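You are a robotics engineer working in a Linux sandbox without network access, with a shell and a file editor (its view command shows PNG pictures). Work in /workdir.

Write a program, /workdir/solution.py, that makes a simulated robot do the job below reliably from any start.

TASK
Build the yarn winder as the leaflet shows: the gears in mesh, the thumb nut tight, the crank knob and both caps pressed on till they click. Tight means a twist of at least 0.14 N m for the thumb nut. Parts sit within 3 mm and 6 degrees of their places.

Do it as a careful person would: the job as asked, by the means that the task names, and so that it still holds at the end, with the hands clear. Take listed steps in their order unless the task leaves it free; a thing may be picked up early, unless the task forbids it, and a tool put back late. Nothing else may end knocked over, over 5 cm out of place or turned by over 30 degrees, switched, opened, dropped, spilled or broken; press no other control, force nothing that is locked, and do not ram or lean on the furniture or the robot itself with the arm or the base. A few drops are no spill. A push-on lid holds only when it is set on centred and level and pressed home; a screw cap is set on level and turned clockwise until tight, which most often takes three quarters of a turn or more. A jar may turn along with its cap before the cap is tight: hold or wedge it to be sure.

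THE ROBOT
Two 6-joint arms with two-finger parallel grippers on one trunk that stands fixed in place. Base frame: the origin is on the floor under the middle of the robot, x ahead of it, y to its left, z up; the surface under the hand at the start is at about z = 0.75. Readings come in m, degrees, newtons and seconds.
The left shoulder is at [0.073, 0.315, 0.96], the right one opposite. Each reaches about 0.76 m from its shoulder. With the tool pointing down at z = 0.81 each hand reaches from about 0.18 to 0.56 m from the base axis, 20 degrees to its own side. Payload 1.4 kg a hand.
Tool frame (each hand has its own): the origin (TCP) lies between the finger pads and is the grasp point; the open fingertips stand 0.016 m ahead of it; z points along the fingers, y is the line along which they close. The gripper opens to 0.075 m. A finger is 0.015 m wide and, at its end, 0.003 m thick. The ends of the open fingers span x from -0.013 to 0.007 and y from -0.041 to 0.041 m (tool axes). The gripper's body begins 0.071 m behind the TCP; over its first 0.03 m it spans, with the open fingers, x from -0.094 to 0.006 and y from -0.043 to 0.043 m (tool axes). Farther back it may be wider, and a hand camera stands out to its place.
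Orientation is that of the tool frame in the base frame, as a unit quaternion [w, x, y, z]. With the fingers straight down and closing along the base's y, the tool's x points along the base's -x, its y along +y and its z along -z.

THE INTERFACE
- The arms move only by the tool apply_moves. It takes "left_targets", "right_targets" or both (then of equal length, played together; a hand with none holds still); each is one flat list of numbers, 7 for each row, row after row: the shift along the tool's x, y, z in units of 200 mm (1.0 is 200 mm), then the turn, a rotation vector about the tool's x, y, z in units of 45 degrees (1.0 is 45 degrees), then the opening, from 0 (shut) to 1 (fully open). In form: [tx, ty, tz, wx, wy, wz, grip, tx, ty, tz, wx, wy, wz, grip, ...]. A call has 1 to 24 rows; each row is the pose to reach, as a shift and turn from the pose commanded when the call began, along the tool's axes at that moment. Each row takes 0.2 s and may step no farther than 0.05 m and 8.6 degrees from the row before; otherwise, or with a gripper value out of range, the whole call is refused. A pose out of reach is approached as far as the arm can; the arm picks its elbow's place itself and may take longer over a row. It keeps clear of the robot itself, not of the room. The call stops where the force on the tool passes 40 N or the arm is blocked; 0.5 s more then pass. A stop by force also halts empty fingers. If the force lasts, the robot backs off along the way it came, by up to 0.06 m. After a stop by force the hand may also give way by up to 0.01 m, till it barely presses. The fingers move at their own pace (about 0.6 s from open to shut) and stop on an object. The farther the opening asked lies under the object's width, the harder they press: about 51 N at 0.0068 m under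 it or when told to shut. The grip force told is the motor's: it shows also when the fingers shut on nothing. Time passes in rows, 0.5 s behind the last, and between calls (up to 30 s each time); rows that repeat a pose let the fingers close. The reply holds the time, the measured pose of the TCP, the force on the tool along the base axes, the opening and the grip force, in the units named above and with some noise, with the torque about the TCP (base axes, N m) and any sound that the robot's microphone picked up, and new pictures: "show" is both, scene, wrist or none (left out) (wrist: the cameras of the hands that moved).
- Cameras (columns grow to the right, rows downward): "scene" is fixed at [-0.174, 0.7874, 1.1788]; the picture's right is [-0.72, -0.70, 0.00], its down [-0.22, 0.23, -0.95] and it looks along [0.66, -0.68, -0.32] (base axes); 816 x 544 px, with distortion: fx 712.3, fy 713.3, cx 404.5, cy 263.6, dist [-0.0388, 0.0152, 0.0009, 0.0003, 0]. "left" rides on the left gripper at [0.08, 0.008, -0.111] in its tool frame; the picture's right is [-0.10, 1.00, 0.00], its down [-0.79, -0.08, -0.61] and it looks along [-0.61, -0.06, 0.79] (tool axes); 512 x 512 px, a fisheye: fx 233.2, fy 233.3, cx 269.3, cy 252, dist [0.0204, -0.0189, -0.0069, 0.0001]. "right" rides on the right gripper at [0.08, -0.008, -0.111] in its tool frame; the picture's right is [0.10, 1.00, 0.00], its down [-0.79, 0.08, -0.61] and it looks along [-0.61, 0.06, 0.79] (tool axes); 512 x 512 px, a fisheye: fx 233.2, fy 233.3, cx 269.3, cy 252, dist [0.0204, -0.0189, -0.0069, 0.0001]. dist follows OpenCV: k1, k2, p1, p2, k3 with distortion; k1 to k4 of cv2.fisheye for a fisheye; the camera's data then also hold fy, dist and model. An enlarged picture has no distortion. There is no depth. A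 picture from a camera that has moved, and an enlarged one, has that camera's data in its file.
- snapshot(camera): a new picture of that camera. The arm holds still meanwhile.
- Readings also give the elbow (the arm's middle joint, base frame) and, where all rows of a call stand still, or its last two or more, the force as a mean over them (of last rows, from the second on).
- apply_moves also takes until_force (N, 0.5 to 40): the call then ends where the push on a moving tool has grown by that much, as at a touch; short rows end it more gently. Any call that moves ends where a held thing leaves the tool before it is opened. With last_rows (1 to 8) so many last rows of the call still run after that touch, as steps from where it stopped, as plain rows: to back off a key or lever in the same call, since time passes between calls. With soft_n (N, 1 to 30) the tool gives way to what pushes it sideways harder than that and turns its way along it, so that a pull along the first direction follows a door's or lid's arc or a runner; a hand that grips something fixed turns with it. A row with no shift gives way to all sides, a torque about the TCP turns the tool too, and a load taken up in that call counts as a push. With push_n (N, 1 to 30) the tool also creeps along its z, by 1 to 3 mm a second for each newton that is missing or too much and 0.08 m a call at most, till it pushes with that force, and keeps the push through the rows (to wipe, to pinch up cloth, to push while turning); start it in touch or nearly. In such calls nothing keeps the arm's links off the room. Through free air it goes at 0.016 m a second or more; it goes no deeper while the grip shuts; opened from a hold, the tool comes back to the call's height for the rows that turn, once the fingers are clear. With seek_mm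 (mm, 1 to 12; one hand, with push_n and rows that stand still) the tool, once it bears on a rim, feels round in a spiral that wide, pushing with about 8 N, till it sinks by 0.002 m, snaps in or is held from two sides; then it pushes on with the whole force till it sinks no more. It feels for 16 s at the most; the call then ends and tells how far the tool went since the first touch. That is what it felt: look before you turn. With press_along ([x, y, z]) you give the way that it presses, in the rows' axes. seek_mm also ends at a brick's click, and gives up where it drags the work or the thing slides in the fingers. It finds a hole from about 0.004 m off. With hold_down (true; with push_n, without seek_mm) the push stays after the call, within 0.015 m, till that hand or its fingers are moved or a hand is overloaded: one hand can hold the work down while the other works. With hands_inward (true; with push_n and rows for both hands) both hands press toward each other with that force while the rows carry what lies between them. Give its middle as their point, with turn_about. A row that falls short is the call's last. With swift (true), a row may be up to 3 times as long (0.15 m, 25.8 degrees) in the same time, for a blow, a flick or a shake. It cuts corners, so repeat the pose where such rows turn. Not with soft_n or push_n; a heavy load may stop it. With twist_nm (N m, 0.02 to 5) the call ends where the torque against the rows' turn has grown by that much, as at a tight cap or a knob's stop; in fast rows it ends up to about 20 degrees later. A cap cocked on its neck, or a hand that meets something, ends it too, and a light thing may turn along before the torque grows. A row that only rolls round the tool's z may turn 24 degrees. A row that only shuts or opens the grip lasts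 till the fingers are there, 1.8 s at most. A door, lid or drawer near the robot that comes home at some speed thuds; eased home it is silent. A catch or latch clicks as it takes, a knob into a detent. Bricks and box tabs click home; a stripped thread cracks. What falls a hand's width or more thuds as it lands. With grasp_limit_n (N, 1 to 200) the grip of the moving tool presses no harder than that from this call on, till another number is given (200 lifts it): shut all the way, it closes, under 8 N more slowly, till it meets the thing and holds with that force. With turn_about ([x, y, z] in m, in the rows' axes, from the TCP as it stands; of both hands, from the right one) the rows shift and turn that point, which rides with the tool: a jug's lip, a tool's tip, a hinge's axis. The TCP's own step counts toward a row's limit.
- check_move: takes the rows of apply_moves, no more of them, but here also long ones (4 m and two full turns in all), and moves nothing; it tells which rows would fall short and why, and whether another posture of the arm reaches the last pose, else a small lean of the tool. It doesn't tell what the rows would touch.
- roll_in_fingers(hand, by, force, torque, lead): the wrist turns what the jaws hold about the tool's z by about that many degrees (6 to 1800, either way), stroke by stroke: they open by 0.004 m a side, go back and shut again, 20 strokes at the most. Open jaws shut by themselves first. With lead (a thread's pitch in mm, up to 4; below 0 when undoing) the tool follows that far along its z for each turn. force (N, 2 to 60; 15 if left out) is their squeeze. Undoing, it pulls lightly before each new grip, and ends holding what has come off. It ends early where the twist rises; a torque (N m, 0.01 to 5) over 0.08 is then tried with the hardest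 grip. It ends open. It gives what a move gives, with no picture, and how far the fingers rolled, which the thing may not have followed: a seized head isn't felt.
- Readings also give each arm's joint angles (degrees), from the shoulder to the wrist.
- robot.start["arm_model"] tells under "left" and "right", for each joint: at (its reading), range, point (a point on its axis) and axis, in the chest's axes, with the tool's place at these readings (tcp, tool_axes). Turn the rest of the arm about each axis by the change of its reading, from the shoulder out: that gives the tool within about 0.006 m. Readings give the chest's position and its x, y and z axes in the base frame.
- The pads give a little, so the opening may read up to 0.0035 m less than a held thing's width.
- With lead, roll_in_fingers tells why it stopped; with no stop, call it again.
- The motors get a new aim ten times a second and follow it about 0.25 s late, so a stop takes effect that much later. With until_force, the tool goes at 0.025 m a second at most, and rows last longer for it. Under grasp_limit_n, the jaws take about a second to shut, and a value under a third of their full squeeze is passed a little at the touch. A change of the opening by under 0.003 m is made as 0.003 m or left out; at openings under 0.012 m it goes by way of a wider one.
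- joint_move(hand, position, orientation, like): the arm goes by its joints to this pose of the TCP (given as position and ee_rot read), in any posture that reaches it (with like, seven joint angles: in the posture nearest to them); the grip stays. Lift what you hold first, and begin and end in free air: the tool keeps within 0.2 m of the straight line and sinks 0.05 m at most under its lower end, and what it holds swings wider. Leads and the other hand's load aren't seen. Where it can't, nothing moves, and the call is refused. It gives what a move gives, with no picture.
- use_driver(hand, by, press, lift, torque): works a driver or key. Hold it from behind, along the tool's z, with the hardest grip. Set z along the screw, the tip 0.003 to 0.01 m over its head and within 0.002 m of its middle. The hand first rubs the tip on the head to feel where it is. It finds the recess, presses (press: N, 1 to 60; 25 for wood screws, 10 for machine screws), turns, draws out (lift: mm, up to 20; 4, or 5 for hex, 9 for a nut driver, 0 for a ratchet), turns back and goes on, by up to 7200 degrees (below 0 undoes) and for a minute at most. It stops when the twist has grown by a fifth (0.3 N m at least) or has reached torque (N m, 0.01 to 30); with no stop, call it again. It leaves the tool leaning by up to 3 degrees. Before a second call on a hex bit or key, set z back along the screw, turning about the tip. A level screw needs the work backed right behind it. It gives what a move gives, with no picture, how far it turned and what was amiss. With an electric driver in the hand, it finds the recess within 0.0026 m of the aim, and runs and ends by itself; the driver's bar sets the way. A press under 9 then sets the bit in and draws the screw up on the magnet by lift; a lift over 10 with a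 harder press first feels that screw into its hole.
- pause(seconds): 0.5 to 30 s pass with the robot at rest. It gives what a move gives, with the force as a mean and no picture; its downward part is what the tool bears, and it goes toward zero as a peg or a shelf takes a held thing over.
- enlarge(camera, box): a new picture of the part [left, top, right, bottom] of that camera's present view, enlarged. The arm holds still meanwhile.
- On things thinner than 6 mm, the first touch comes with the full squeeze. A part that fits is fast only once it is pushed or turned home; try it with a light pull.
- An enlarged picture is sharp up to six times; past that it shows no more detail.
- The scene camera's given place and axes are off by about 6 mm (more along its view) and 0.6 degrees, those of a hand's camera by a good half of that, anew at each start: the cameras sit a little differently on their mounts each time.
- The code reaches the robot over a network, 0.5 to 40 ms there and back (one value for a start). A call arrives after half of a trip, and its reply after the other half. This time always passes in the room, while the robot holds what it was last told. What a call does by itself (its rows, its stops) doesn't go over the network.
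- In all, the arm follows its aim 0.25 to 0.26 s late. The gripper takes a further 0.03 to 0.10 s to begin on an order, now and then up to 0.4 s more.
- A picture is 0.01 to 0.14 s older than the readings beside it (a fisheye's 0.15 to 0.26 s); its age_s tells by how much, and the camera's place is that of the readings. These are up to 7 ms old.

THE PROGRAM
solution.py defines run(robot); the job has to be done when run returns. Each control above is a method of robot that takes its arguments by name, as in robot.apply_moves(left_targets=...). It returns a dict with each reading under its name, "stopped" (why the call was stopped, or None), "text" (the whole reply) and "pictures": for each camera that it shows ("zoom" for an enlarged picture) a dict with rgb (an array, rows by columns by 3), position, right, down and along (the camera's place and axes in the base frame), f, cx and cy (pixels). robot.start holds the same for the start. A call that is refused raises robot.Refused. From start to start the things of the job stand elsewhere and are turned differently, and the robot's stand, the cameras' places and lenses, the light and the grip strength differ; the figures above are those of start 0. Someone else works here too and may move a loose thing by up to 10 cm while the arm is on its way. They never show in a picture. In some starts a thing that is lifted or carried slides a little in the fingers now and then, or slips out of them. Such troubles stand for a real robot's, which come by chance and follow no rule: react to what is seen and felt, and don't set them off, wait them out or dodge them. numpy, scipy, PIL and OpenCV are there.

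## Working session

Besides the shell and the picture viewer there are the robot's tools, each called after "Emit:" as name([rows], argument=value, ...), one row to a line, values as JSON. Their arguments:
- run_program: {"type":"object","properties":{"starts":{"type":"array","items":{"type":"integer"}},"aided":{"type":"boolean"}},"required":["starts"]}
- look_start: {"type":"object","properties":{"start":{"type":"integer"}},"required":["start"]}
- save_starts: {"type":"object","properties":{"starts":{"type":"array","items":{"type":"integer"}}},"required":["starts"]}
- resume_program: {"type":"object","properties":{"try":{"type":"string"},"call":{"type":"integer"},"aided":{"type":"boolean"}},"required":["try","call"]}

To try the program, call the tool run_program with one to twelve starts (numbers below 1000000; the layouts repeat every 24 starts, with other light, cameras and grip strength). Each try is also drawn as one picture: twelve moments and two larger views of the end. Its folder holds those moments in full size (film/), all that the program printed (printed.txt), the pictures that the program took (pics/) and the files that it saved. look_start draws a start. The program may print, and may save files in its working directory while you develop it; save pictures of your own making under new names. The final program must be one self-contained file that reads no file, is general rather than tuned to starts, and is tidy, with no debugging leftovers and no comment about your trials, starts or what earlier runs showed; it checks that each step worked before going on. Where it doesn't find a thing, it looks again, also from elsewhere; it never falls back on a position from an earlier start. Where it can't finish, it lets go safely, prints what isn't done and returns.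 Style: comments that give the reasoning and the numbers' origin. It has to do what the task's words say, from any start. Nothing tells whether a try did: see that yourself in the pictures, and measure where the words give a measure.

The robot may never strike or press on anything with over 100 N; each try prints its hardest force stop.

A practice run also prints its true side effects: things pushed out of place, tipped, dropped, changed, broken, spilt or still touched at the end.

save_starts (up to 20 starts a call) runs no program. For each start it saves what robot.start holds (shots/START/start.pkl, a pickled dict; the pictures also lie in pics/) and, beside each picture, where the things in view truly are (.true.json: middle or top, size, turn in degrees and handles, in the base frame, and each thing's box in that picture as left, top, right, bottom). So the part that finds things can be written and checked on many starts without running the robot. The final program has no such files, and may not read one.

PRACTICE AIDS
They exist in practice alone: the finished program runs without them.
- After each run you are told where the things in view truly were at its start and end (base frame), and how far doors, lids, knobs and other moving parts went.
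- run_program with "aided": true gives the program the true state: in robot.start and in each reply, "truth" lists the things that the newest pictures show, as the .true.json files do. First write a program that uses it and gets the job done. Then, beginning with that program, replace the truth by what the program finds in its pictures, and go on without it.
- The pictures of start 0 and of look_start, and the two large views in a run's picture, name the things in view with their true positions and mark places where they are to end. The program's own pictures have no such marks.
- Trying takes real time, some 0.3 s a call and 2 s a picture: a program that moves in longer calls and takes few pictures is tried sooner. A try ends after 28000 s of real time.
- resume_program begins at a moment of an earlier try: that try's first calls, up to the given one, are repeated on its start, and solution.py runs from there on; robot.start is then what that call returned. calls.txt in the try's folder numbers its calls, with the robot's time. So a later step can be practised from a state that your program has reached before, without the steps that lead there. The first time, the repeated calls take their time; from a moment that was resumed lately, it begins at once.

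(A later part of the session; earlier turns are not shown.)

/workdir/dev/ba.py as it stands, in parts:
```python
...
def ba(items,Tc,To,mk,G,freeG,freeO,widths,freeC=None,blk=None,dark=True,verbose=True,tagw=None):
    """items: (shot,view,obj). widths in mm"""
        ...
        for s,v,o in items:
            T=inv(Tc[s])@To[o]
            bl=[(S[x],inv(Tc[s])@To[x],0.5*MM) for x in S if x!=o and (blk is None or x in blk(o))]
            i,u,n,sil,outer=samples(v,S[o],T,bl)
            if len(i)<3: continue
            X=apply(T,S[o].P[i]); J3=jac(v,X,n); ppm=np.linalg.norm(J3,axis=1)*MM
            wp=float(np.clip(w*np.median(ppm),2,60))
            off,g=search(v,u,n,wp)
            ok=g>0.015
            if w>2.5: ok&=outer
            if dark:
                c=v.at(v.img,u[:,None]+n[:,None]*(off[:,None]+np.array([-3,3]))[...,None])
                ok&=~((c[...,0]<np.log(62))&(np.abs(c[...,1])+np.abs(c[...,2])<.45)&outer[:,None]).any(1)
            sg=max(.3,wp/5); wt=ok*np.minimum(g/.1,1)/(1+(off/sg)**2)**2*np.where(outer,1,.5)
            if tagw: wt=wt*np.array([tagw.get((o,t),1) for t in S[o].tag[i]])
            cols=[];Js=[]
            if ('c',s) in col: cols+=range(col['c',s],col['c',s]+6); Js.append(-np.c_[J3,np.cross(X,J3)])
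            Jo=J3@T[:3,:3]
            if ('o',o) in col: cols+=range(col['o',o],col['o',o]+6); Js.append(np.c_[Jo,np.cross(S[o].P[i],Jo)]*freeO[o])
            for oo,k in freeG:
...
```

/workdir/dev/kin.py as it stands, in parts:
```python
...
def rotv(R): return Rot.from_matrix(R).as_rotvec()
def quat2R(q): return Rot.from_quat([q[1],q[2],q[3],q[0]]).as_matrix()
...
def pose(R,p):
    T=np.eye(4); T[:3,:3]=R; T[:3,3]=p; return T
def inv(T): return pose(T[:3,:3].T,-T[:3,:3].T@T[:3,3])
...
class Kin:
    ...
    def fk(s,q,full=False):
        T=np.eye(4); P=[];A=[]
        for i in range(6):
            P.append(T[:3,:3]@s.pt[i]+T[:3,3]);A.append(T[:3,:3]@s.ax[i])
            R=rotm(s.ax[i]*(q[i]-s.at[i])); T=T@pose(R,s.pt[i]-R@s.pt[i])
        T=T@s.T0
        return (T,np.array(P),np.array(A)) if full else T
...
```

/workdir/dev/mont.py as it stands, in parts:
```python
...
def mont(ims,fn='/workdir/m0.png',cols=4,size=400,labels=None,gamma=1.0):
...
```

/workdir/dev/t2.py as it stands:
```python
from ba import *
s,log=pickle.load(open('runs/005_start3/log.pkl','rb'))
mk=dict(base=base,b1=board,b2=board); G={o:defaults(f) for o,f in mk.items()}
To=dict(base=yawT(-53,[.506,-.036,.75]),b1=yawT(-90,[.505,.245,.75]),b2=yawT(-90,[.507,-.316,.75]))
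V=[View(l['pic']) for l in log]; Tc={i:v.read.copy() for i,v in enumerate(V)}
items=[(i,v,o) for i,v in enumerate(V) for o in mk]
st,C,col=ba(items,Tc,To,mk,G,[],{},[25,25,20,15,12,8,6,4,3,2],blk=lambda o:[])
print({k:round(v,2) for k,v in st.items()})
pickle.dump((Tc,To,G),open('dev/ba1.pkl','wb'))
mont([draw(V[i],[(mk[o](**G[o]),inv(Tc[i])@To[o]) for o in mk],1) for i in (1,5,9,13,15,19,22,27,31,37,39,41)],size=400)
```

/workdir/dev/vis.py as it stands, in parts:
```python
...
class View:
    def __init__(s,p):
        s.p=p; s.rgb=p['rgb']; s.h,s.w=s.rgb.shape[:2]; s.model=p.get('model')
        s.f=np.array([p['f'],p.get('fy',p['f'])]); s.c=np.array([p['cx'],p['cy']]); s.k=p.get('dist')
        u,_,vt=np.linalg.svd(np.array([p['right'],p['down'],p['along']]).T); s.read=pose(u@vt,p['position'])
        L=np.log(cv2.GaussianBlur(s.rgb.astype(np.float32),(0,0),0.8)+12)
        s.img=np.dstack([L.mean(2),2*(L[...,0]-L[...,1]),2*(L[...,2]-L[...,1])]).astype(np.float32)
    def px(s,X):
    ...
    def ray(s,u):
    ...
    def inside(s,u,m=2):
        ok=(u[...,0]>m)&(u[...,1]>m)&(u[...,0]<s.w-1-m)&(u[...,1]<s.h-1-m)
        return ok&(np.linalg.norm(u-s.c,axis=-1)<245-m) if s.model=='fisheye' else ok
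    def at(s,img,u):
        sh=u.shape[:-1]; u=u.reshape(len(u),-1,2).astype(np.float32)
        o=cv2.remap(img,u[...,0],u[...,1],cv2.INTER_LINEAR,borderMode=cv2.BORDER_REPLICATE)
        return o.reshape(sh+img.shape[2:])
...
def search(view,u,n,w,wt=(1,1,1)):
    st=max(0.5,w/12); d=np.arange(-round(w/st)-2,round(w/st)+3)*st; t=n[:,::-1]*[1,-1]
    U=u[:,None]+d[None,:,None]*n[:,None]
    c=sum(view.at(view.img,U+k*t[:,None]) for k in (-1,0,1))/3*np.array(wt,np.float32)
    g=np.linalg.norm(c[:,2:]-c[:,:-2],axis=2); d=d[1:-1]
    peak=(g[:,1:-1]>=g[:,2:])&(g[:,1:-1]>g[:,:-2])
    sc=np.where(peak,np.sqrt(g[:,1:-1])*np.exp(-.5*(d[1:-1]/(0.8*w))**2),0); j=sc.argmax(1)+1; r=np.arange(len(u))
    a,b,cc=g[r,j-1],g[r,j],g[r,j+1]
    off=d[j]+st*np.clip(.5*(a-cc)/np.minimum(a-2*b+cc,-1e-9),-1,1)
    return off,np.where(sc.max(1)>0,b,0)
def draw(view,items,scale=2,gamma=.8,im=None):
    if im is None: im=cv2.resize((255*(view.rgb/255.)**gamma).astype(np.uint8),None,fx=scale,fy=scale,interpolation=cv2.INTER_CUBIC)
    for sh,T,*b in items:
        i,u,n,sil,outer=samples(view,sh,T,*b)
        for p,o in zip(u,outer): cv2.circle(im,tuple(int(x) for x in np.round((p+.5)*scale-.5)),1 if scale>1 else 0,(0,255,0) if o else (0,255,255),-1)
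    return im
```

View /workdir/m0.png

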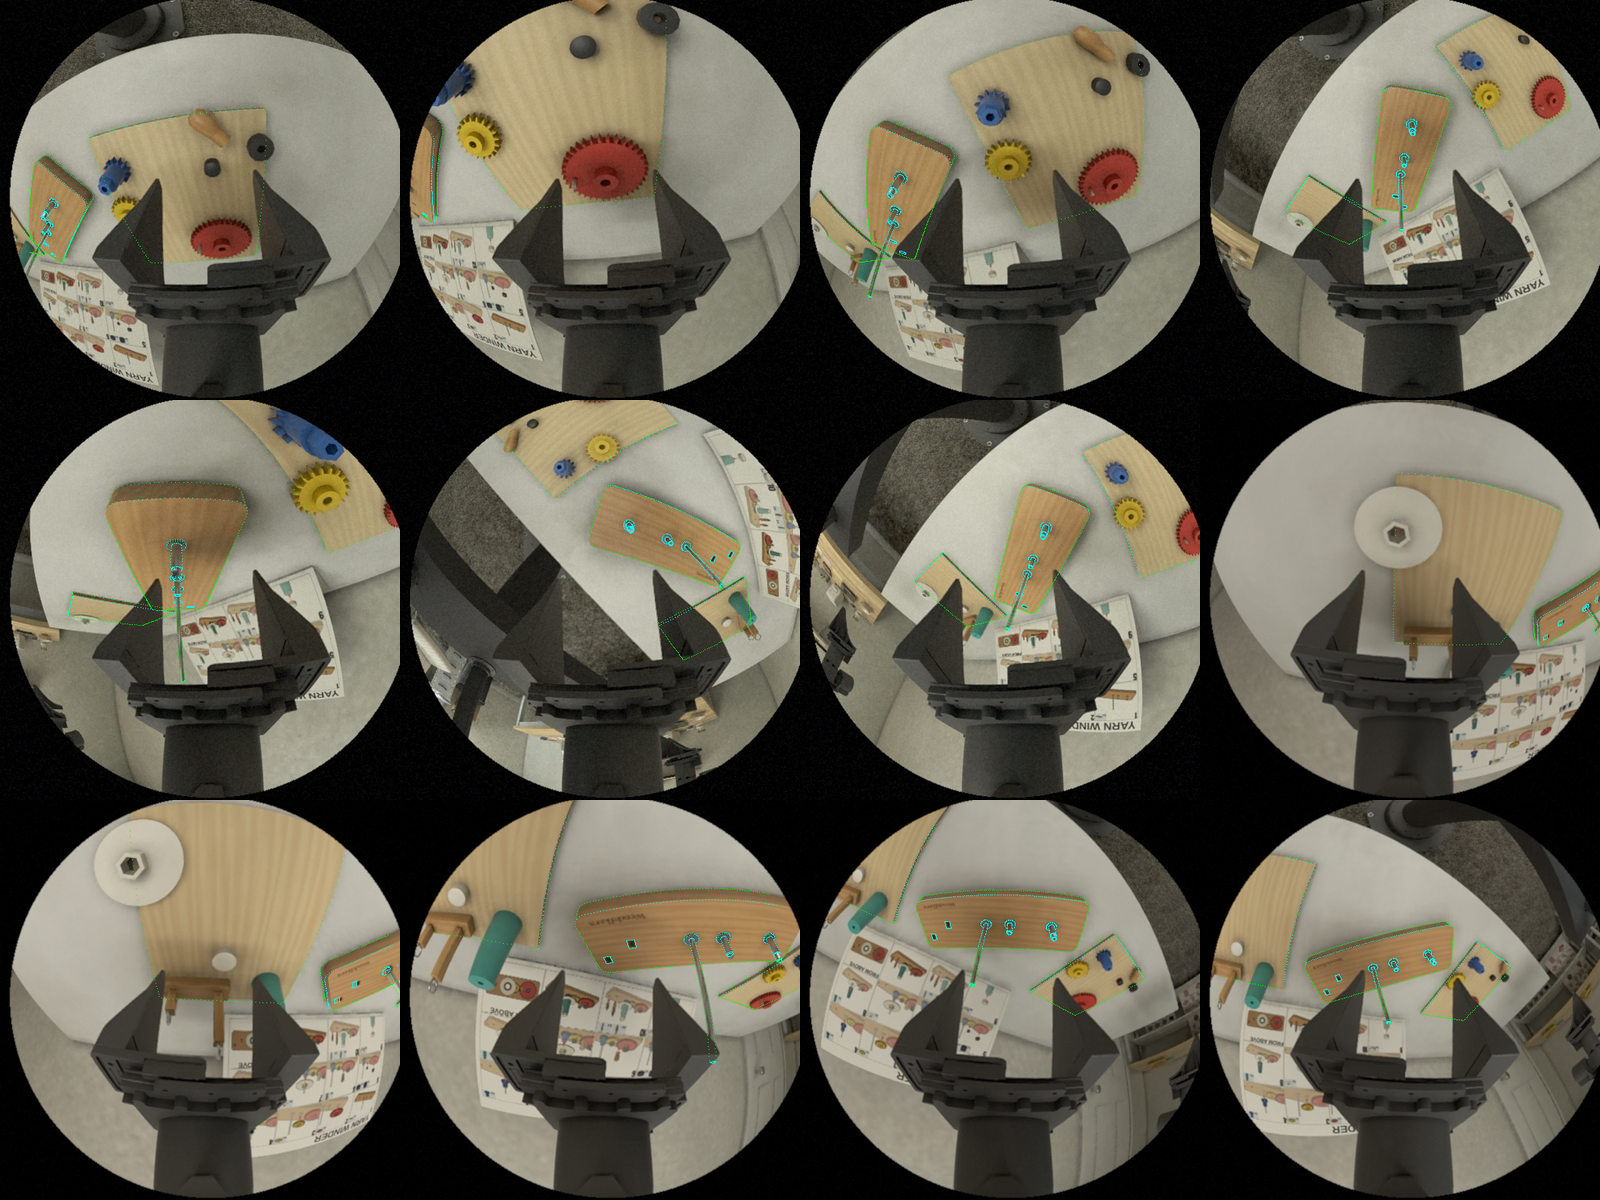

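```bash
cd /workdir; cat > dev/t3.py <<'E'
from ba import *
s,log=pickle.load(open('runs/005_start3/log.pkl','rb'))
mk=dict(base=base,b1=board,b2=board)
Tc,To,G=pickle.load(open('dev/ba1.pkl','rb'))
V=[View(l['pic']) for l in log]
items=[(i,v,o) for i,v in enumerate(V) for o in mk]+[(i,View(z),o) for i,l in enumerate(log) for n,z in l['zooms'].items() for o in mk if (n=='base' and z['f']>250) or (o=='base' and n in('ax1','ax2','top','slots'))]
fo={'b1':np.array([1,1,0,0,0,1]),'b2':np.array([1,1,0,0,0,1])}
st,C,col=ba(items,Tc,To,mk,G,[('base','H'),('base','cr')],fo,[4,3,3],blk=lambda o:['base'])
st,C,col=ba(items,Tc,To,mk,G,[('base',k) for k in G['base']]+[('b1','h'),('b2','h')],fo,[2,2,2,1.5,1.5,1.5,1,1,1,1],blk=lambda o:['base'])
for o in G: print(o,{k:round(float(v),2) for k,v in G[o].items()},To[o][:3,3].round(4))
pickle.dump((Tc,To,G),open('dev/ba2.pkl','wb'))
ims=[draw(v,[(mk[o](**G[o]),inv(Tc[i])@To[o])],1) for i,v,o in items if o=='base' and v.model is None and v.f[0]>700]
mont(ims,size=512,cols=3)
for i,l in enumerate(log):
    h=l['hand']; r=l['r']; M=pose(quat2R(r[h+'_ee_rot']),r[h+'_position']); X=inv(M)@V[i].read
    Tt=Tc[i]@inv(X)
    print(i,h[0],np.array(r[h+'_joint angles'])[J],'dp',((Tt-M)[:3,3]*1e3).round(1),'rot(tool)',np.degrees(rotv(M[:3,:3].T@Tt[:3,:3])).round(2),'sd',(np.sqrt(np.diag(C)[col['c',i]:][:6])*.4*([1e3]*3+[57]*3)).max().round(2))
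E
time python3 dev/t3.py
```

```text
w 4 median 0.3 worst 0.75
w 3 median 0.269 worst 0.6
w 3 median 0.243 worst 0.7
w 2 median 0.443 worst 0.82
w 2 median 0.409 worst 0.82
w 2 median 0.398 worst 0.79
w 1.5 median 0.379 worst 0.74
w 1.5 median 0.371 worst 0.7
w 1.5 median 0.369 worst 0.71
w 1 median 0.36 worst 0.67
w 1 median 0.357 worst 0.65
w 1 median 0.352 worst 0.64
w 1 median 0.35 worst 0.63
base {'H': 18.7, 'cr': 14.94, 'x1': -87.76, 'x2': -16.96, 'x3': 23.63, 'wr': 9.07, 'wh': 3.64, 'r1': 4.96, 'h1': 26.48, 'rt': 4.08, 'ht': 35.87, 'r2': 3.99, 'h2': 25.86, 'r3': 2.91, 'h3': 133.85, 'sx': 92.78, 'tx': 127.79, 'ty': 24.78, 'sa': 7.5, 'sb': 12.31} [ 0.506 -0.036  0.75 ]
b1 {'a': 200.0, 'b': 250.0, 'h': 5.55} [0.5056 0.2454 0.75  ]
b2 {'a': 200.0, 'b': 250.0, 'h': 5.72} [ 0.504  -0.3168  0.75  ]
0 l [ 3.2 30.1 79.9 69.4 90.1  2.6] dp [ 4.4  4.2 -4.3] rot(tool) [-1.34 -0.4   0.76] sd 0.29
1 l [ 3.  35.7 92.1 52.  90.1  2.7] dp [ 3.4  4.4 -4.6] rot(tool) [-1.4  -0.41  0.6 ] sd 0.2
2 l [  1.7   8.6 113.3  23.1  90.7   1.5] dp [ 3.7  3.6 -1.9] rot(tool) [-0.95 -0.08  0.53] sd 0.28
3 l [  1.8  21.4 126.   -2.1  90.7   1.5] dp [ 3.3  3.  -0.9] rot(tool) [-1.25  0.28  0.38] sd 0.21
4 l [ 1.4 42.  59.7 63.1 90.4  1.3] dp [-0.6  3.5 -2.3] rot(tool) [-0.83 -0.75  0.82] sd 0.47
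5 l [ 1.4 46.3 75.5 43.1 90.4  1.3] dp [ 1.6  2.7 -3.8] rot(tool) [-1.08 -0.52  0.98] sd 0.46
6 l [ 1.4 31.8 81.  31.6 90.6  1. ] dp [ 1.   4.9 -3.2] rot(tool) [-0.24 -0.76  0.48] sd 1.44
7 l [ 1.3 38.5 92.6 14.3 90.6  1. ] dp [ 1.1  3.2 -3.2] rot(tool) [-0.64 -0.8   0.66] sd 0.55
8 l [17.6 42.7 58.5 73.4 90.2  2.4] dp [ 4.2  3.3 -4.6] rot(tool) [-1.58 -0.14  0.71] sd 0.24
9 l [17.6 45.4 72.3 57.1 90.2  2.5] dp [ 3.9  3.6 -5.3] rot(tool) [-1.56 -0.13  0.6 ] sd 0.17
10 l [1.520e+01 8.000e+00 1.197e+02 7.700e+00 8.990e+01 1.000e-01] dp [ 4.4  2.7 -1.7] rot(tool) [-0.97  0.17  0.63] sd 0.19
11 l [ 1.520e+01  1.590e+01  1.277e+02 -8.700e+00  9.000e+01  1.000e-01] dp [ 4.8  2.3 -1.2] rot(tool) [-1.1   0.12  0.57] sd 0.19
12 l [15.5 22.7 78.5 68.6 89.4 -4.2] dp [ 4.5  4.9 -3.6] rot(tool) [-1.59 -0.1   0.5 ] sd 0.36
13 l [35.1 40.2 53.6 75.9 89.7 -0.4] dp [ 3.4  0.6 -5.2] rot(tool) [-1.72  0.14  0.95] sd 0.2
14 l [33.4 40.3 76.9 48.1 88.5 -6.1] dp [ 4.3  1.4 -6.6] rot(tool) [-1.72  0.41  0.92] sd 0.08
15 l [ 29.8  30.7 106.    9.1  84.4  -8.4] dp [ 4.2  1.9 -4.7] rot(tool) [-1.43  0.87  0.95] sd 0.06
16 l [36.5 39.3 57.  58.6 88.2 -3.3] dp [ 4.1  2.  -4.5] rot(tool) [-1.6   0.27  0.78] sd 0.28
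17 l [38.3 46.3 47.8 51.2 89.  -1.5] dp [ 3.8  1.6 -4.5] rot(tool) [-1.58  0.36  0.81] sd 0.23
18 l [ 33.8  37.5  59.6  66.4 100.9  31.8] dp [ 3.3  4.8 -4. ] rot(tool) [-1.47 -0.75  0.83] sd 0.25
19 l [ 40.3  41.6  52.2  86.1  90.2 -79.4] dp [ 2.8 -3.2 -5. ] rot(tool) [-0.21  1.69  0.63] sd 0.27
20 l [26.1 40.2 55.3 85.  90.1 66. ] dp [ 0.8  5.5 -5.3] rot(tool) [-1.14 -1.5   0.73] sd 0.33
21 l [ 42.2  41.9  53.   77.2 110.7   4.2] dp [ 4.1  0.8 -2.7] rot(tool) [-1.83 -0.16  0.83] sd 0.21
22 l [27.3 42.4 52.5 77.5 69.2 -4.2] dp [ 4.9  2.  -8.1] rot(tool) [-1.87  0.52  0.49] sd 0.18
23 l [32.1 25.6 78.  76.7 89.9 -2.9] dp [ 5.3  3.6 -5.8] rot(tool) [-1.9   0.03  0.61] sd 0.19
24 l [28.4 12.8 85.5 42.1 85.8 -4.9] dp [ 4.3  0.9 -2.7] rot(tool) [-1.2   0.42  0.78] sd 0.33
25 l [-19.2   6.4 100.1  73.   90.3 -19. ] dp [ 3.8  6.4 -4.9] rot(tool) [-0.97 -0.18  0.61] sd 0.48
26 r [-13.1  37.6  64.8  71.9  89.  -13.3] dp [-3.5  3.6 -0.1] rot(tool) [0.55 1.66 3.26] sd 0.46
27 r [-13.1  42.   80.7  52.4  89.  -13.3] dp [-1.3  1.7 -1.5] rot(tool) [-0.12  2.42  2.36] sd 0.41
28 r [-15.4  15.  102.9  28.1  81.3 -13. ] dp [-3.1  2.  -9.8] rot(tool) [-0.03  1.33  3.77] sd 0.66
29 r [-15.4  24.4 115.2   6.6  81.3 -13. ] dp [-3.   4.  -4.5] rot(tool) [0.59 2.04 3.47] sd 0.25
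30 r [-5.1 39.7 61.6 63.5 88.5 -5.1] dp [-3.6  0.7 -1.3] rot(tool) [0.92 1.85 3.57] sd 0.45
31 r [-5.1 42.8 76.7 45.4 88.5 -5.1] dp [-4.7 -0.3 -1.7] rot(tool) [0.16 2.46 3.  ] sd 0.54
32 r [ -4.4  18.5 103.5  13.   87.1  -3.4] dp [-0.1  0.  -6.1] rot(tool) [1.33 2.54 3.6 ] sd 0.67
33 r [ -4.5  28.9 114.3  -8.2  87.   -3.2] dp [-6.7  0.7 -6.1] rot(tool) [0.99 1.95 3.35] sd 0.44
34 r [ 3.4 48.7 47.4 58.5 91.2  3. ] dp [-3.6 -1.2 -3. ] rot(tool) [1.28 1.68 3.31] sd 0.58
35 r [ 3.3 48.8 55.2 51.7 91.2  3. ] dp [-3.3 -0.8 -3.5] rot(tool) [1.39 1.65 3.36] sd 0.5
36 r [12.3 26.6 75.1 53.3 86.6 -6.6] dp [-2.9 -0.8 -2.7] rot(tool) [1.11 2.14 3.09] sd 0.24
37 r [18.2 38.8 83.2 28.8 88.8 -1.6] dp [-1.6 -3.4 -6. ] rot(tool) [1.2  2.33 3.21] sd 0.13
38 r [22.1 38.6 57.4 64.  88.9 -2.5] dp [-2.6 -2.9 -2.3] rot(tool) [1.42 2.02 2.98] sd 0.26
39 r [32.8 35.2 63.1 62.1 89.  -2.2] dp [-3.7 -3.2 -2.9] rot(tool) [1.67 1.98 2.81] sd 0.33
40 r [ 28.5  31.1  69.4  63.8 102.2  36.3] dp [-1.8 -2.1 -2.8] rot(tool) [2.17 0.39 2.48] sd 0.29
41 r [21.3 34.5 65.1 72.8 69.1 -5.5] dp [-2.  -3.5 -1.6] rot(tool) [1.46 1.97 3.63] sd 0.2
42 r [ 37.   34.2  66.6  71.7 110.7   3.6] dp [-1.8 -3.2 -1.6] rot(tool) [1.67 1.76 2.25] sd 0.19
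real	0m16.190s
user	0m21.651s
sys	0m1.725s
```

View /workdir/m0.png

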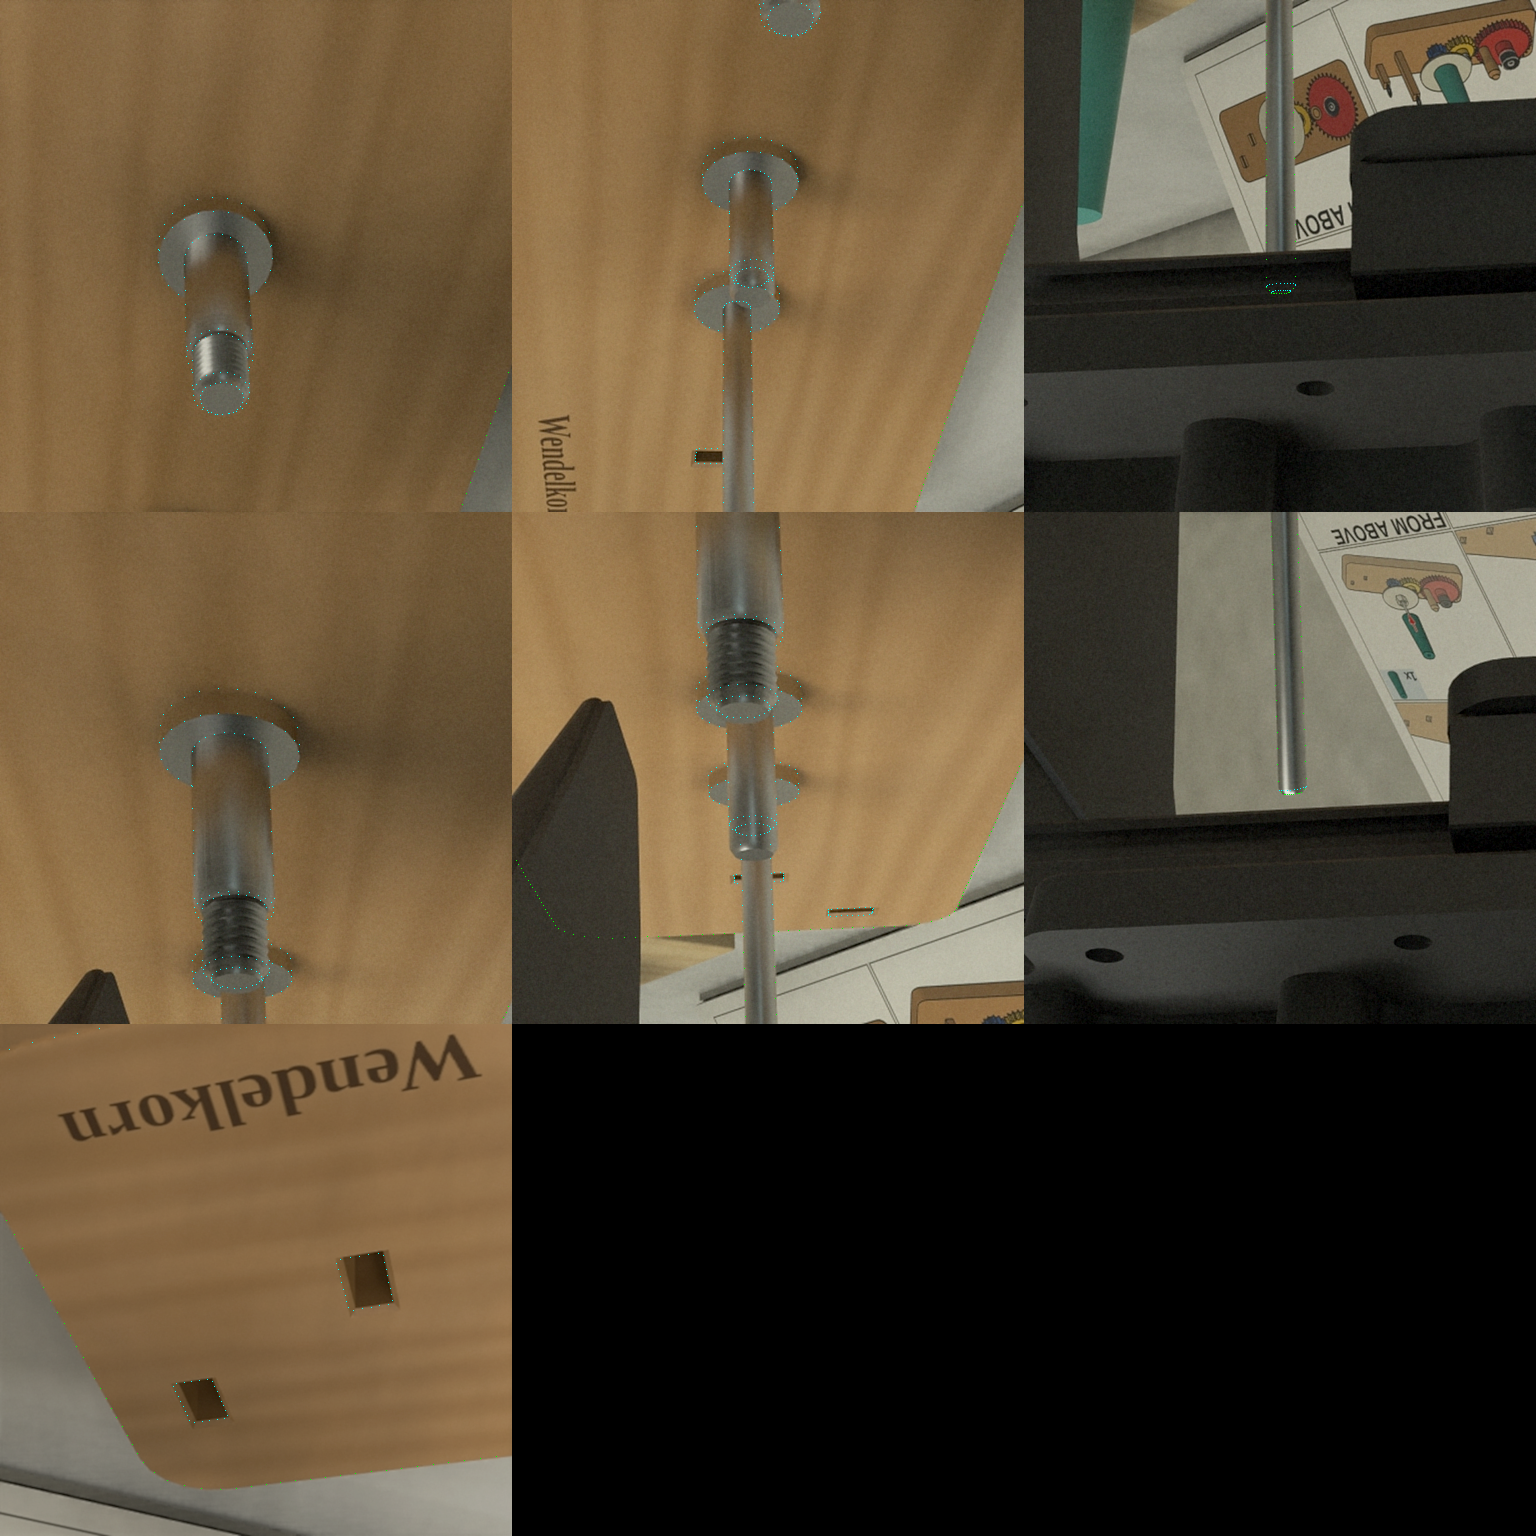

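```bash
cd /workdir; cat > dev/t4.py <<'E'
from ba import *
from scipy.optimize import least_squares
s,log=pickle.load(open('runs/005_start3/log.pkl','rb'))
for i,l in enumerate(log):
    F=View(l['pic'])
    for n,z in list(l['zooms'].items())[:2]:
        if z['f']<350: continue
        Zv=View(z)
        x,y=np.meshgrid(np.arange(512),np.arange(512)); u=np.c_[x.ravel(),y.ravel()].astype(float)
        r=F.ray(u); uz=Zv.px(r); ok=Zv.inside(uz,25)&F.inside(u,8)&(r[:,2]>.2)
        u,r=u[ok][:30000],r[ok][:30000]
        k=z['f']/233
        A=cv2.GaussianBlur(F.rgb.astype(np.float32),(0,0),1)[u[:,1].astype(int),u[:,0].astype(int)]
        from scipy.ndimage import map_coordinates as mc
        B=cv2.GaussianBlur(Zv.rgb.astype(np.float32),(0,0),1.25*k)
        def f(d):
            uz=Zv.px(F.ray(u+d)); b=np.stack([mc(B[...,c],uz[:,::-1].T,order=1) for c in range(3)],1)
            M=np.c_[b,np.ones(len(b))]; return (M@np.linalg.lstsq(M,A,rcond=None)[0]-A).ravel()
        o=least_squares(f,[0.1,0.1],diff_step=.1)
        uz=Zv.px(r); b=Zv.at(B,uz)
        print(i,n,round(k,1),u.mean(0).round(),o.x.round(2),(b.mean(0)/A.mean(0)).round(2))
E
time python3 dev/t4.py
```

```text
1 crank knob 4.4 [275. 164.] [0.58 0.33] [0.89 0.88 0.88]
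1 axle cap 5.7 [277. 214.] [0.74 0.44] [0.95 0.94 0.94]
3 axle cap 4.9 [254. 161.] [0.57 0.26] [0.82 0.82 0.81]
5 large gear 2.8 [266. 224.] [0.57 0.23] [0.81 0.8  0.79]
7 large gear 1.9 [256. 139.] [0.51 0.09] [0.86 0.85 0.84]
9 medium gear 4.8 [272. 208.] [0.58 0.22] [0.98 0.97 0.96]
9 small gear 3.7 [251. 140.] [0.5  0.34] [0.91 0.91 0.9 ]
11 medium gear 3.6 [240. 147.] [0.47 0.3 ] [0.88 0.88 0.87]
11 small gear 2.0 [200. 104.] [0.37 0.08] [0.84 0.84 0.83]
13 base 1.8 [263. 164.] [0.37 0.14] [0.8  0.8  0.79]
14 ax1 5.4 [265. 190.] [ 0.5  -0.31] [0.86 0.86 0.85]
15 ax1 5.3 [232. 194.] [0.54 0.1 ] [0.86 0.85 0.84]
21 base 1.7 [216. 169.] [0.37 0.19] [0.86 0.86 0.85]
22 base 1.7 [304. 159.] [0.5  0.11] [0.77 0.76 0.76]
23 base 2.3 [258. 275.] [0.47 0.34] [0.92 0.92 0.92]
27 yarn plate 2.3 [256. 164.] [0.42 0.33] [0.99 0.99 0.99]
31 cone cap 5.5 [287. 200.] [0.46 0.02] [0.96 0.96 0.95]
31 tall yarn guide 2.9 [277. 278.] [0.54 0.43] [0.96 0.96 0.95]
33 cone cap 4.8 [287. 155.] [0.46 0.43] [1.01 1.01 1.01]
33 tall yarn guide 2.7 [271. 237.] [0.48 0.43] [1.   0.99 0.99]
35 winding cone 2.6 [286. 148.] [0.41 0.61] [1.05 1.05 1.05]
35 tall yarn guide 2.0 [196. 155.] [0.42 0.27] [1.02 1.02 1.02]
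37 slots 5.4 [276. 186.] [0.67 0.69] [0.98 0.98 0.97]
41 base 1.6 [224. 143.] [0.01 0.04] [1.04 1.04 1.04]
42 base 1.6 [315. 159.] [0.35 0.32] [1. 1. 1.]
real	0m5.221s
user	0m9.867s
sys	0m0.185s
```

```bash
cd /workdir; python3 - <<'E'
s=open('dev/vis.py').read()
s=s.replace("s.c=np.array([p['cx'],p['cy']])","s.c=np.array([p['cx'],p['cy']])-.5")
s=s.replace("""        s.img=np.dstack([L.mean(2)""","""        B=cv2.GaussianBlur(s.rgb.astype(np.float32),(0,0),0.7); s.lin=np.dstack([B.mean(2),2*(B[...,0]-B[...,1]),2*(B[...,2]-B[...,1])])
        s.img=np.dstack([L.mean(2)""")
s=s.replace("""    c=sum(view.at(view.img,U+k*t[:,None]) for k in (-1,0,1))/3*np.array(wt,np.float32)
""","""    c=sum(view.at(view.lin,U+k*t[:,None]) for k in (-1,0,1))/3
    c=c/(c[...,0].mean(1)+12)[:,None,None]*np.array(wt,np.float32)
""")
open('dev/vis.py','w').write(s)
s=open('dev/ba.py').read()
s=s.replace("            if dark:\n","""            elif len(u)>1:
                du=u[None]-u[:,None]; dn=np.abs((du*n[:,None]).sum(2)); dt=np.abs((du*(n[:,::-1]*[1,-1])[:,None]).sum(2))
                ok&=~((dn>.7)&(dn<3.5)&(dt<3+S[o].step*ppm[:,None]*.6)&(np.abs(n@n.T)>.8)&(dn>.5*dt)).any(1)
            if dark:
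""")
open('dev/ba.py','w').write(s)
s=open('dev/t3.py').read()
s=s.replace("V=[View","G['base'].update(h2=29,wh=3,H=20)\nV=[View")
s=s[:s.index('ims=')]+'''
for h in ('left','right'):
    k=Kin(s,h); rows=[];Y=[];W=[]
    for i,l in enumerate(log):
        if l['hand']!=h: continue
        r=l['r']; M=pose(quat2R(r[h+'_ee_rot']),r[h+'_position']); q=np.radians(np.array(r[h+'_joint angles'])[J])
        F,P,A=k.fk(q,True); Cr=V[i].read; E=inv(Cr)@Tc[i]; y=np.r_[E[:3,3],rotv(E[:3,:3])]
        R=Cr[:3,:3]; Jq=np.r_[R.T@np.cross(A,Cr[:3,3]-P).T,R.T@A.T]
        # gravity torque: masses at link centres
        ms=[(1.0,(P[1]+P[2])/2,2),(1.0,(P[2]+P[3])/2,3),(.4,P[4],4),(.9,(P[5]+F[:3,3])/2*.5+P[5]*.5,6)]
        tau=np.array([sum(np.cross(p-P[j],[0,0,-9.8*m])@A[j] for m,p,n in ms if j<n) for j in range(6)])
        Jw=np.c_[np.r_[R.T,np.zeros((3,3))],np.r_[R.T@np.cross(np.eye(3),Cr[:3,3]-P[0]).T,R.T]]
        rows.append(np.c_[Jq,np.eye(6),Jq[:,1:5]*tau[1:5],Jw]); Y.append(y)
        c=col['c',i]; W.append(np.linalg.inv(np.linalg.cholesky(C[c:c+6,c:c+6]*.25+np.diag([2e-4]*3+[1e-3]*3)**2)))
    for name,pr in [('offs',[.05]*6+[.003]*3+[.006]*3+[1e-9]*4+[.002]*3+[1e-9,1e-9,.01]),('flex',[.05]*6+[.003]*3+[.006]*3+[.01]*4+[.002]*3+[1e-9,1e-9,.01]),('all',[.05]*6+[.003]*3+[.006]*3+[.01]*4+[.005]*3+[.01]*3)]:
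        A_=np.vstack([w@r for w,r in zip(W,rows)]+[np.diag(1/np.array(pr))]); b=np.concatenate([w@y for w,y in zip(W,Y)]+[np.zeros(len(pr))])
        x=np.linalg.lstsq(A_,b,rcond=None)[0]; res=np.array([y-r@x for r,y in zip(rows,Y)])*([1e3]*3+[57.3]*3)
        print(h,name,'chi',np.sqrt(np.mean((A_@x-b)**2)).round(2),'rms',res.std(0).round(2),'\\n  q',np.degrees(x[:6]).round(2),'cam',(x[6:9]*1e3).round(1),np.degrees(x[9:12]).round(2),'flex',np.degrees(x[12:16]).round(2),'w',(x[16:19]*1e3).round(1),np.degrees(x[19:]).round(2))
'''
open('dev/t3.py','w').write(s)
E
python3 dev/t2.py >/dev/null; python3 dev/t3.py | tail -18
```

```text
w 1 median 0.208 worst 0.55
w 1 median 0.205 worst 0.54
w 1 median 0.203 worst 0.54
base {'H': 19.25, 'cr': 14.98, 'x1': -88.07, 'x2': -17.31, 'x3': 23.31, 'wr': 9.07, 'wh': 3.64, 'r1': 5.02, 'h1': 25.76, 'rt': 3.97, 'ht': 35.99, 'r2': 4.02, 'h2': 28.86, 'r3': 2.95, 'h3': 133.72, 'sx': 92.66, 'tx': 127.64, 'ty': 24.85, 'sa': 7.55, 'sb': 12.74} [ 0.506 -0.036  0.75 ]
b1 {'a': 200.0, 'b': 250.0, 'h': 5.72} [0.5067 0.2459 0.75  ]
b2 {'a': 200.0, 'b': 250.0, 'h': 5.97} [ 0.5049 -0.3157  0.75  ]
left offs chi 3.63 rms [1.05 1.49 2.24 0.57 0.27 0.22] 
  q [ 0.6   0.87 -0.58 -0.04  1.82 -0.19] cam [3.5 1.7 1.3] [-0.08 -0.23 -0.1 ] flex [0. 0. 0. 0.] w [-1.2  1.1 -1.2] [ 0.   -0.   -0.02]
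left flex chi 3.57 rms [1.12 1.5  2.22 0.59 0.27 0.22] 
  q [ 0.6   0.23 -0.34 -0.09  1.85 -0.23] cam [3.6 0.9 2.2] [-0.08 -0.22 -0.15] flex [ 0.04 -0.01  0.25  0.53] w [-0.8  0.7 -1. ] [ 0.   -0.   -0.02]
left all chi 2.63 rms [1.03 1.91 2.09 0.51 0.18 0.13] 
  q [ 0.57  1.46  0.1  -0.13  1.35 -0.23] cam [3.7 0.4 2.9] [ 0.01 -0.08 -0.18] flex [ 0.02 -0.1   0.38  0.8 ] w [ 0.2  1.3 -1.9] [ 0.04 -1.32 -0.02]
right offs chi 3.58 rms [2.24 3.91 1.62 0.7  0.49 0.29] 
  q [0.05 0.05 0.54 1.66 1.11 3.2 ] cam [ 2.2  1.9 -1.1] [-0.2  -0.22 -0.22] flex [ 0. -0.  0. -0.] w [ 6.6 -0.2 -1.4] [-0. -0.  0.]
right flex chi 3.56 rms [2.25 3.89 1.59 0.68 0.48 0.29] 
  q [ 0.03 -0.42  1.02  1.66  1.1   3.18] cam [ 2.2  2.  -1.2] [-0.15 -0.22 -0.22] flex [ 0.04 -0.1   0.13 -0.2 ] w [ 6.9  0.  -2.2] [-0. -0.  0.]
right all chi 3.23 rms [2.17 3.68 1.67 0.71 0.48 0.18] 
  q [-0.01  0.07  1.3   1.34  1.03  3.13] cam [ 1.8  1.1 -1.4] [ 0.24 -0.13 -0.07] flex [ 0.06 -0.16  0.37  0.18] w [ 7.4  0.5 -3.5] [-0.03 -0.97 -0.  ]
```

```bash
cd /workdir; cat > dev/t5.py <<'E'
from ba import *
s,log=pickle.load(open('runs/005_start3/log.pkl','rb'))
mk=dict(base=base,b1=board,b2=board)
Tc,To,G=pickle.load(open('dev/ba2.pkl','rb'))
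G['b1']['h']=G['b2']['h']=8
ims=[]
for i,n in [(3,'crank knob'),(29,'yarn plate'),(15,'base'),(23,'base')]:
    v=View(log[i]['zooms'][n]); ims.append(draw(v,[(mk[o](**G[o]),inv(Tc[i])@To[o]) for o in mk],2))
mont(ims,size=800,cols=2)
E
python3 dev/t5.py
```

```text
(no output)
```

View /workdir/m0.png

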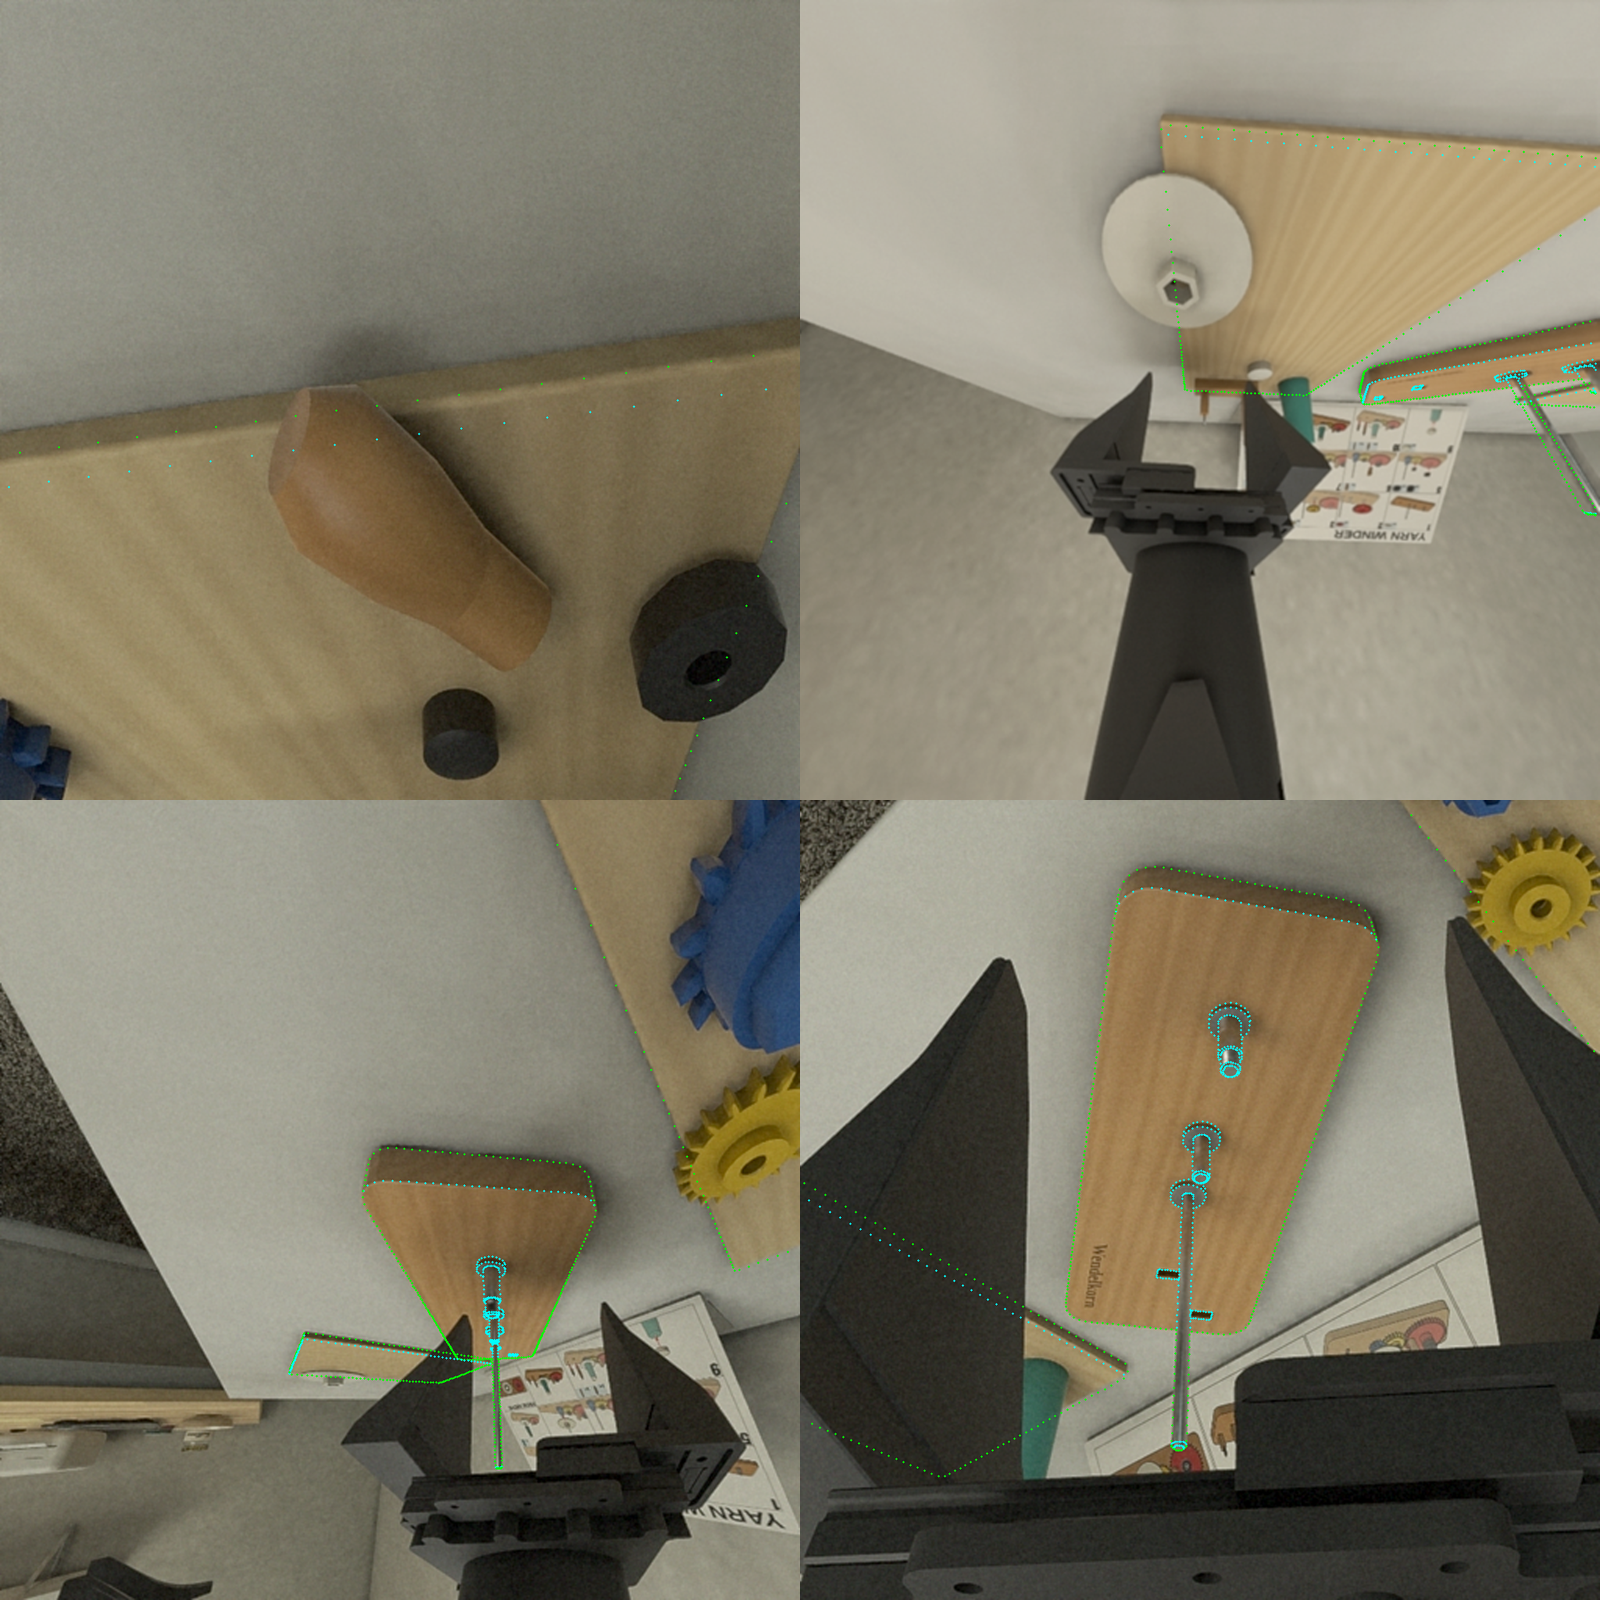

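```bash
cd /workdir; cat >> dev/vis.py <<'E'
def search_col(view,u,n,w,field):
    """outline search: the steepest fall of field (part-likeness) near the prediction, refined on the plain colour gradient"""
    st=max(0.5,w/12); d=np.arange(-round(w/st)-2,round(w/st)+3)*st; t=n[:,::-1]*[1,-1]
    U=u[:,None]+d[None,:,None]*n[:,None]
    c=sum(view.at(field,U+k*t[:,None]) for k in (-1,0,1))/3
    g=(c[:,:-4]-c[:,4:]).clip(0); d=d[2:-2]
    sc=g*np.exp(-.5*(d/(w))**2); j=sc.argmax(1); r=np.arange(len(u))
    off=d[j]; o2,g2=search(view,u+off[:,None]*n,n,max(1.,st),wt=(.3,1,1))
    return off+np.where(g2>0,o2,0),g[r,j]
E
python3 - <<'E'
s=open('/workdir/dev/ba.py').read()
s=s.replace("            ok=g>0.015\n","""            if o in ('base','b1','b2'):
                if not hasattr(v,'wood'): v.wood=np.ascontiguousarray(np.clip((v.img[...,1]-v.img[...,2])/2-.2,0,.3))
                m=outer&(S[o].tag[i]==0)
                if m.any(): off[m],g[m]=search_col(v,u[m],n[m],wp,v.wood)
            ok=g>0.015
""")
open('/workdir/dev/ba.py','w').write(s)
E
python3 dev/t2.py >/dev/null; python3 dev/t3.py | tail -16
```

```text
w 1 median 0.126 worst 0.32
base {'H': 18.24, 'cr': 15.05, 'x1': -88.04, 'x2': -17.25, 'x3': 23.37, 'wr': 9.06, 'wh': 3.56, 'r1': 5.01, 'h1': 26.08, 'rt': 4.0, 'ht': 36.32, 'r2': 4.01, 'h2': 30.12, 'r3': 2.94, 'h3': 133.55, 'sx': 92.45, 'tx': 127.42, 'ty': 24.89, 'sa': 7.08, 'sb': 12.48} [ 0.506 -0.036  0.75 ]
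b1 {'a': 200.0, 'b': 250.0, 'h': 4.75} [0.5067 0.2458 0.75  ]
b2 {'a': 200.0, 'b': 250.0, 'h': 4.17} [ 0.5051 -0.3171  0.75  ]
left offs chi 2.64 rms [0.67 0.78 0.73 0.27 0.21 0.18] 
  q [ 0.74  0.84 -0.6   0.05  1.74 -0.1 ] cam [2.6 1.3 1.7] [-0.07 -0.05 -0.03] flex [0. 0. 0. 0.] w [ 0.1  2.4 -2.2] [ 0.   -0.   -0.03]
left flex chi 2.51 rms [0.76 0.61 0.57 0.22 0.21 0.19] 
  q [ 0.73 -0.11 -0.63 -0.03  1.79 -0.14] cam [2.8 0.8 2.6] [-0.03 -0.06 -0.09] flex [0.06 0.08 0.15 0.61] w [ 0.7  1.8 -2.4] [ 0.   -0.   -0.03]
left all chi 1.44 rms [0.57 0.48 0.52 0.11 0.1  0.08] 
  q [ 0.71  0.91 -0.24 -0.07  1.38 -0.14] cam [2.9 0.4 3.2] [ 0.04  0.06 -0.11] flex [0.04 0.01 0.27 0.84] w [ 1.6  2.3 -3.1] [ 0.03 -1.12 -0.03]
right offs chi 2.24 rms [0.92 0.67 0.4  0.16 0.13 0.26] 
  q [ 0.03  0.3  -0.71  2.64  1.13  3.22] cam [ 0.7  3.4 -0.7] [-0.16 -0.21 -0.2 ] flex [-0.  0.  0.  0.] w [ 4.5  0.4 -7.2] [-0. -0.  0.]
right flex chi 2.21 rms [0.91 0.65 0.4  0.15 0.13 0.25] 
  q [ 0.03  0.52 -0.79  2.58  1.12  3.23] cam [ 0.7  2.6 -0.1] [-0.22 -0.22 -0.22] flex [-0.01  0.    0.17  0.42] w [ 4.3  0.2 -5.9] [-0. -0.  0.]
right all chi 1.28 rms [0.68 0.42 0.34 0.09 0.09 0.07] 
  q [-0.04  1.1  -0.54  2.23  1.02  3.14] cam [ 0.6  1.8 -0.5] [ 0.25 -0.14 -0.09] flex [ 0.01 -0.05  0.38  0.78] w [ 5.2  0.6 -7.5] [ 0.01 -1.15 -0.  ]
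```

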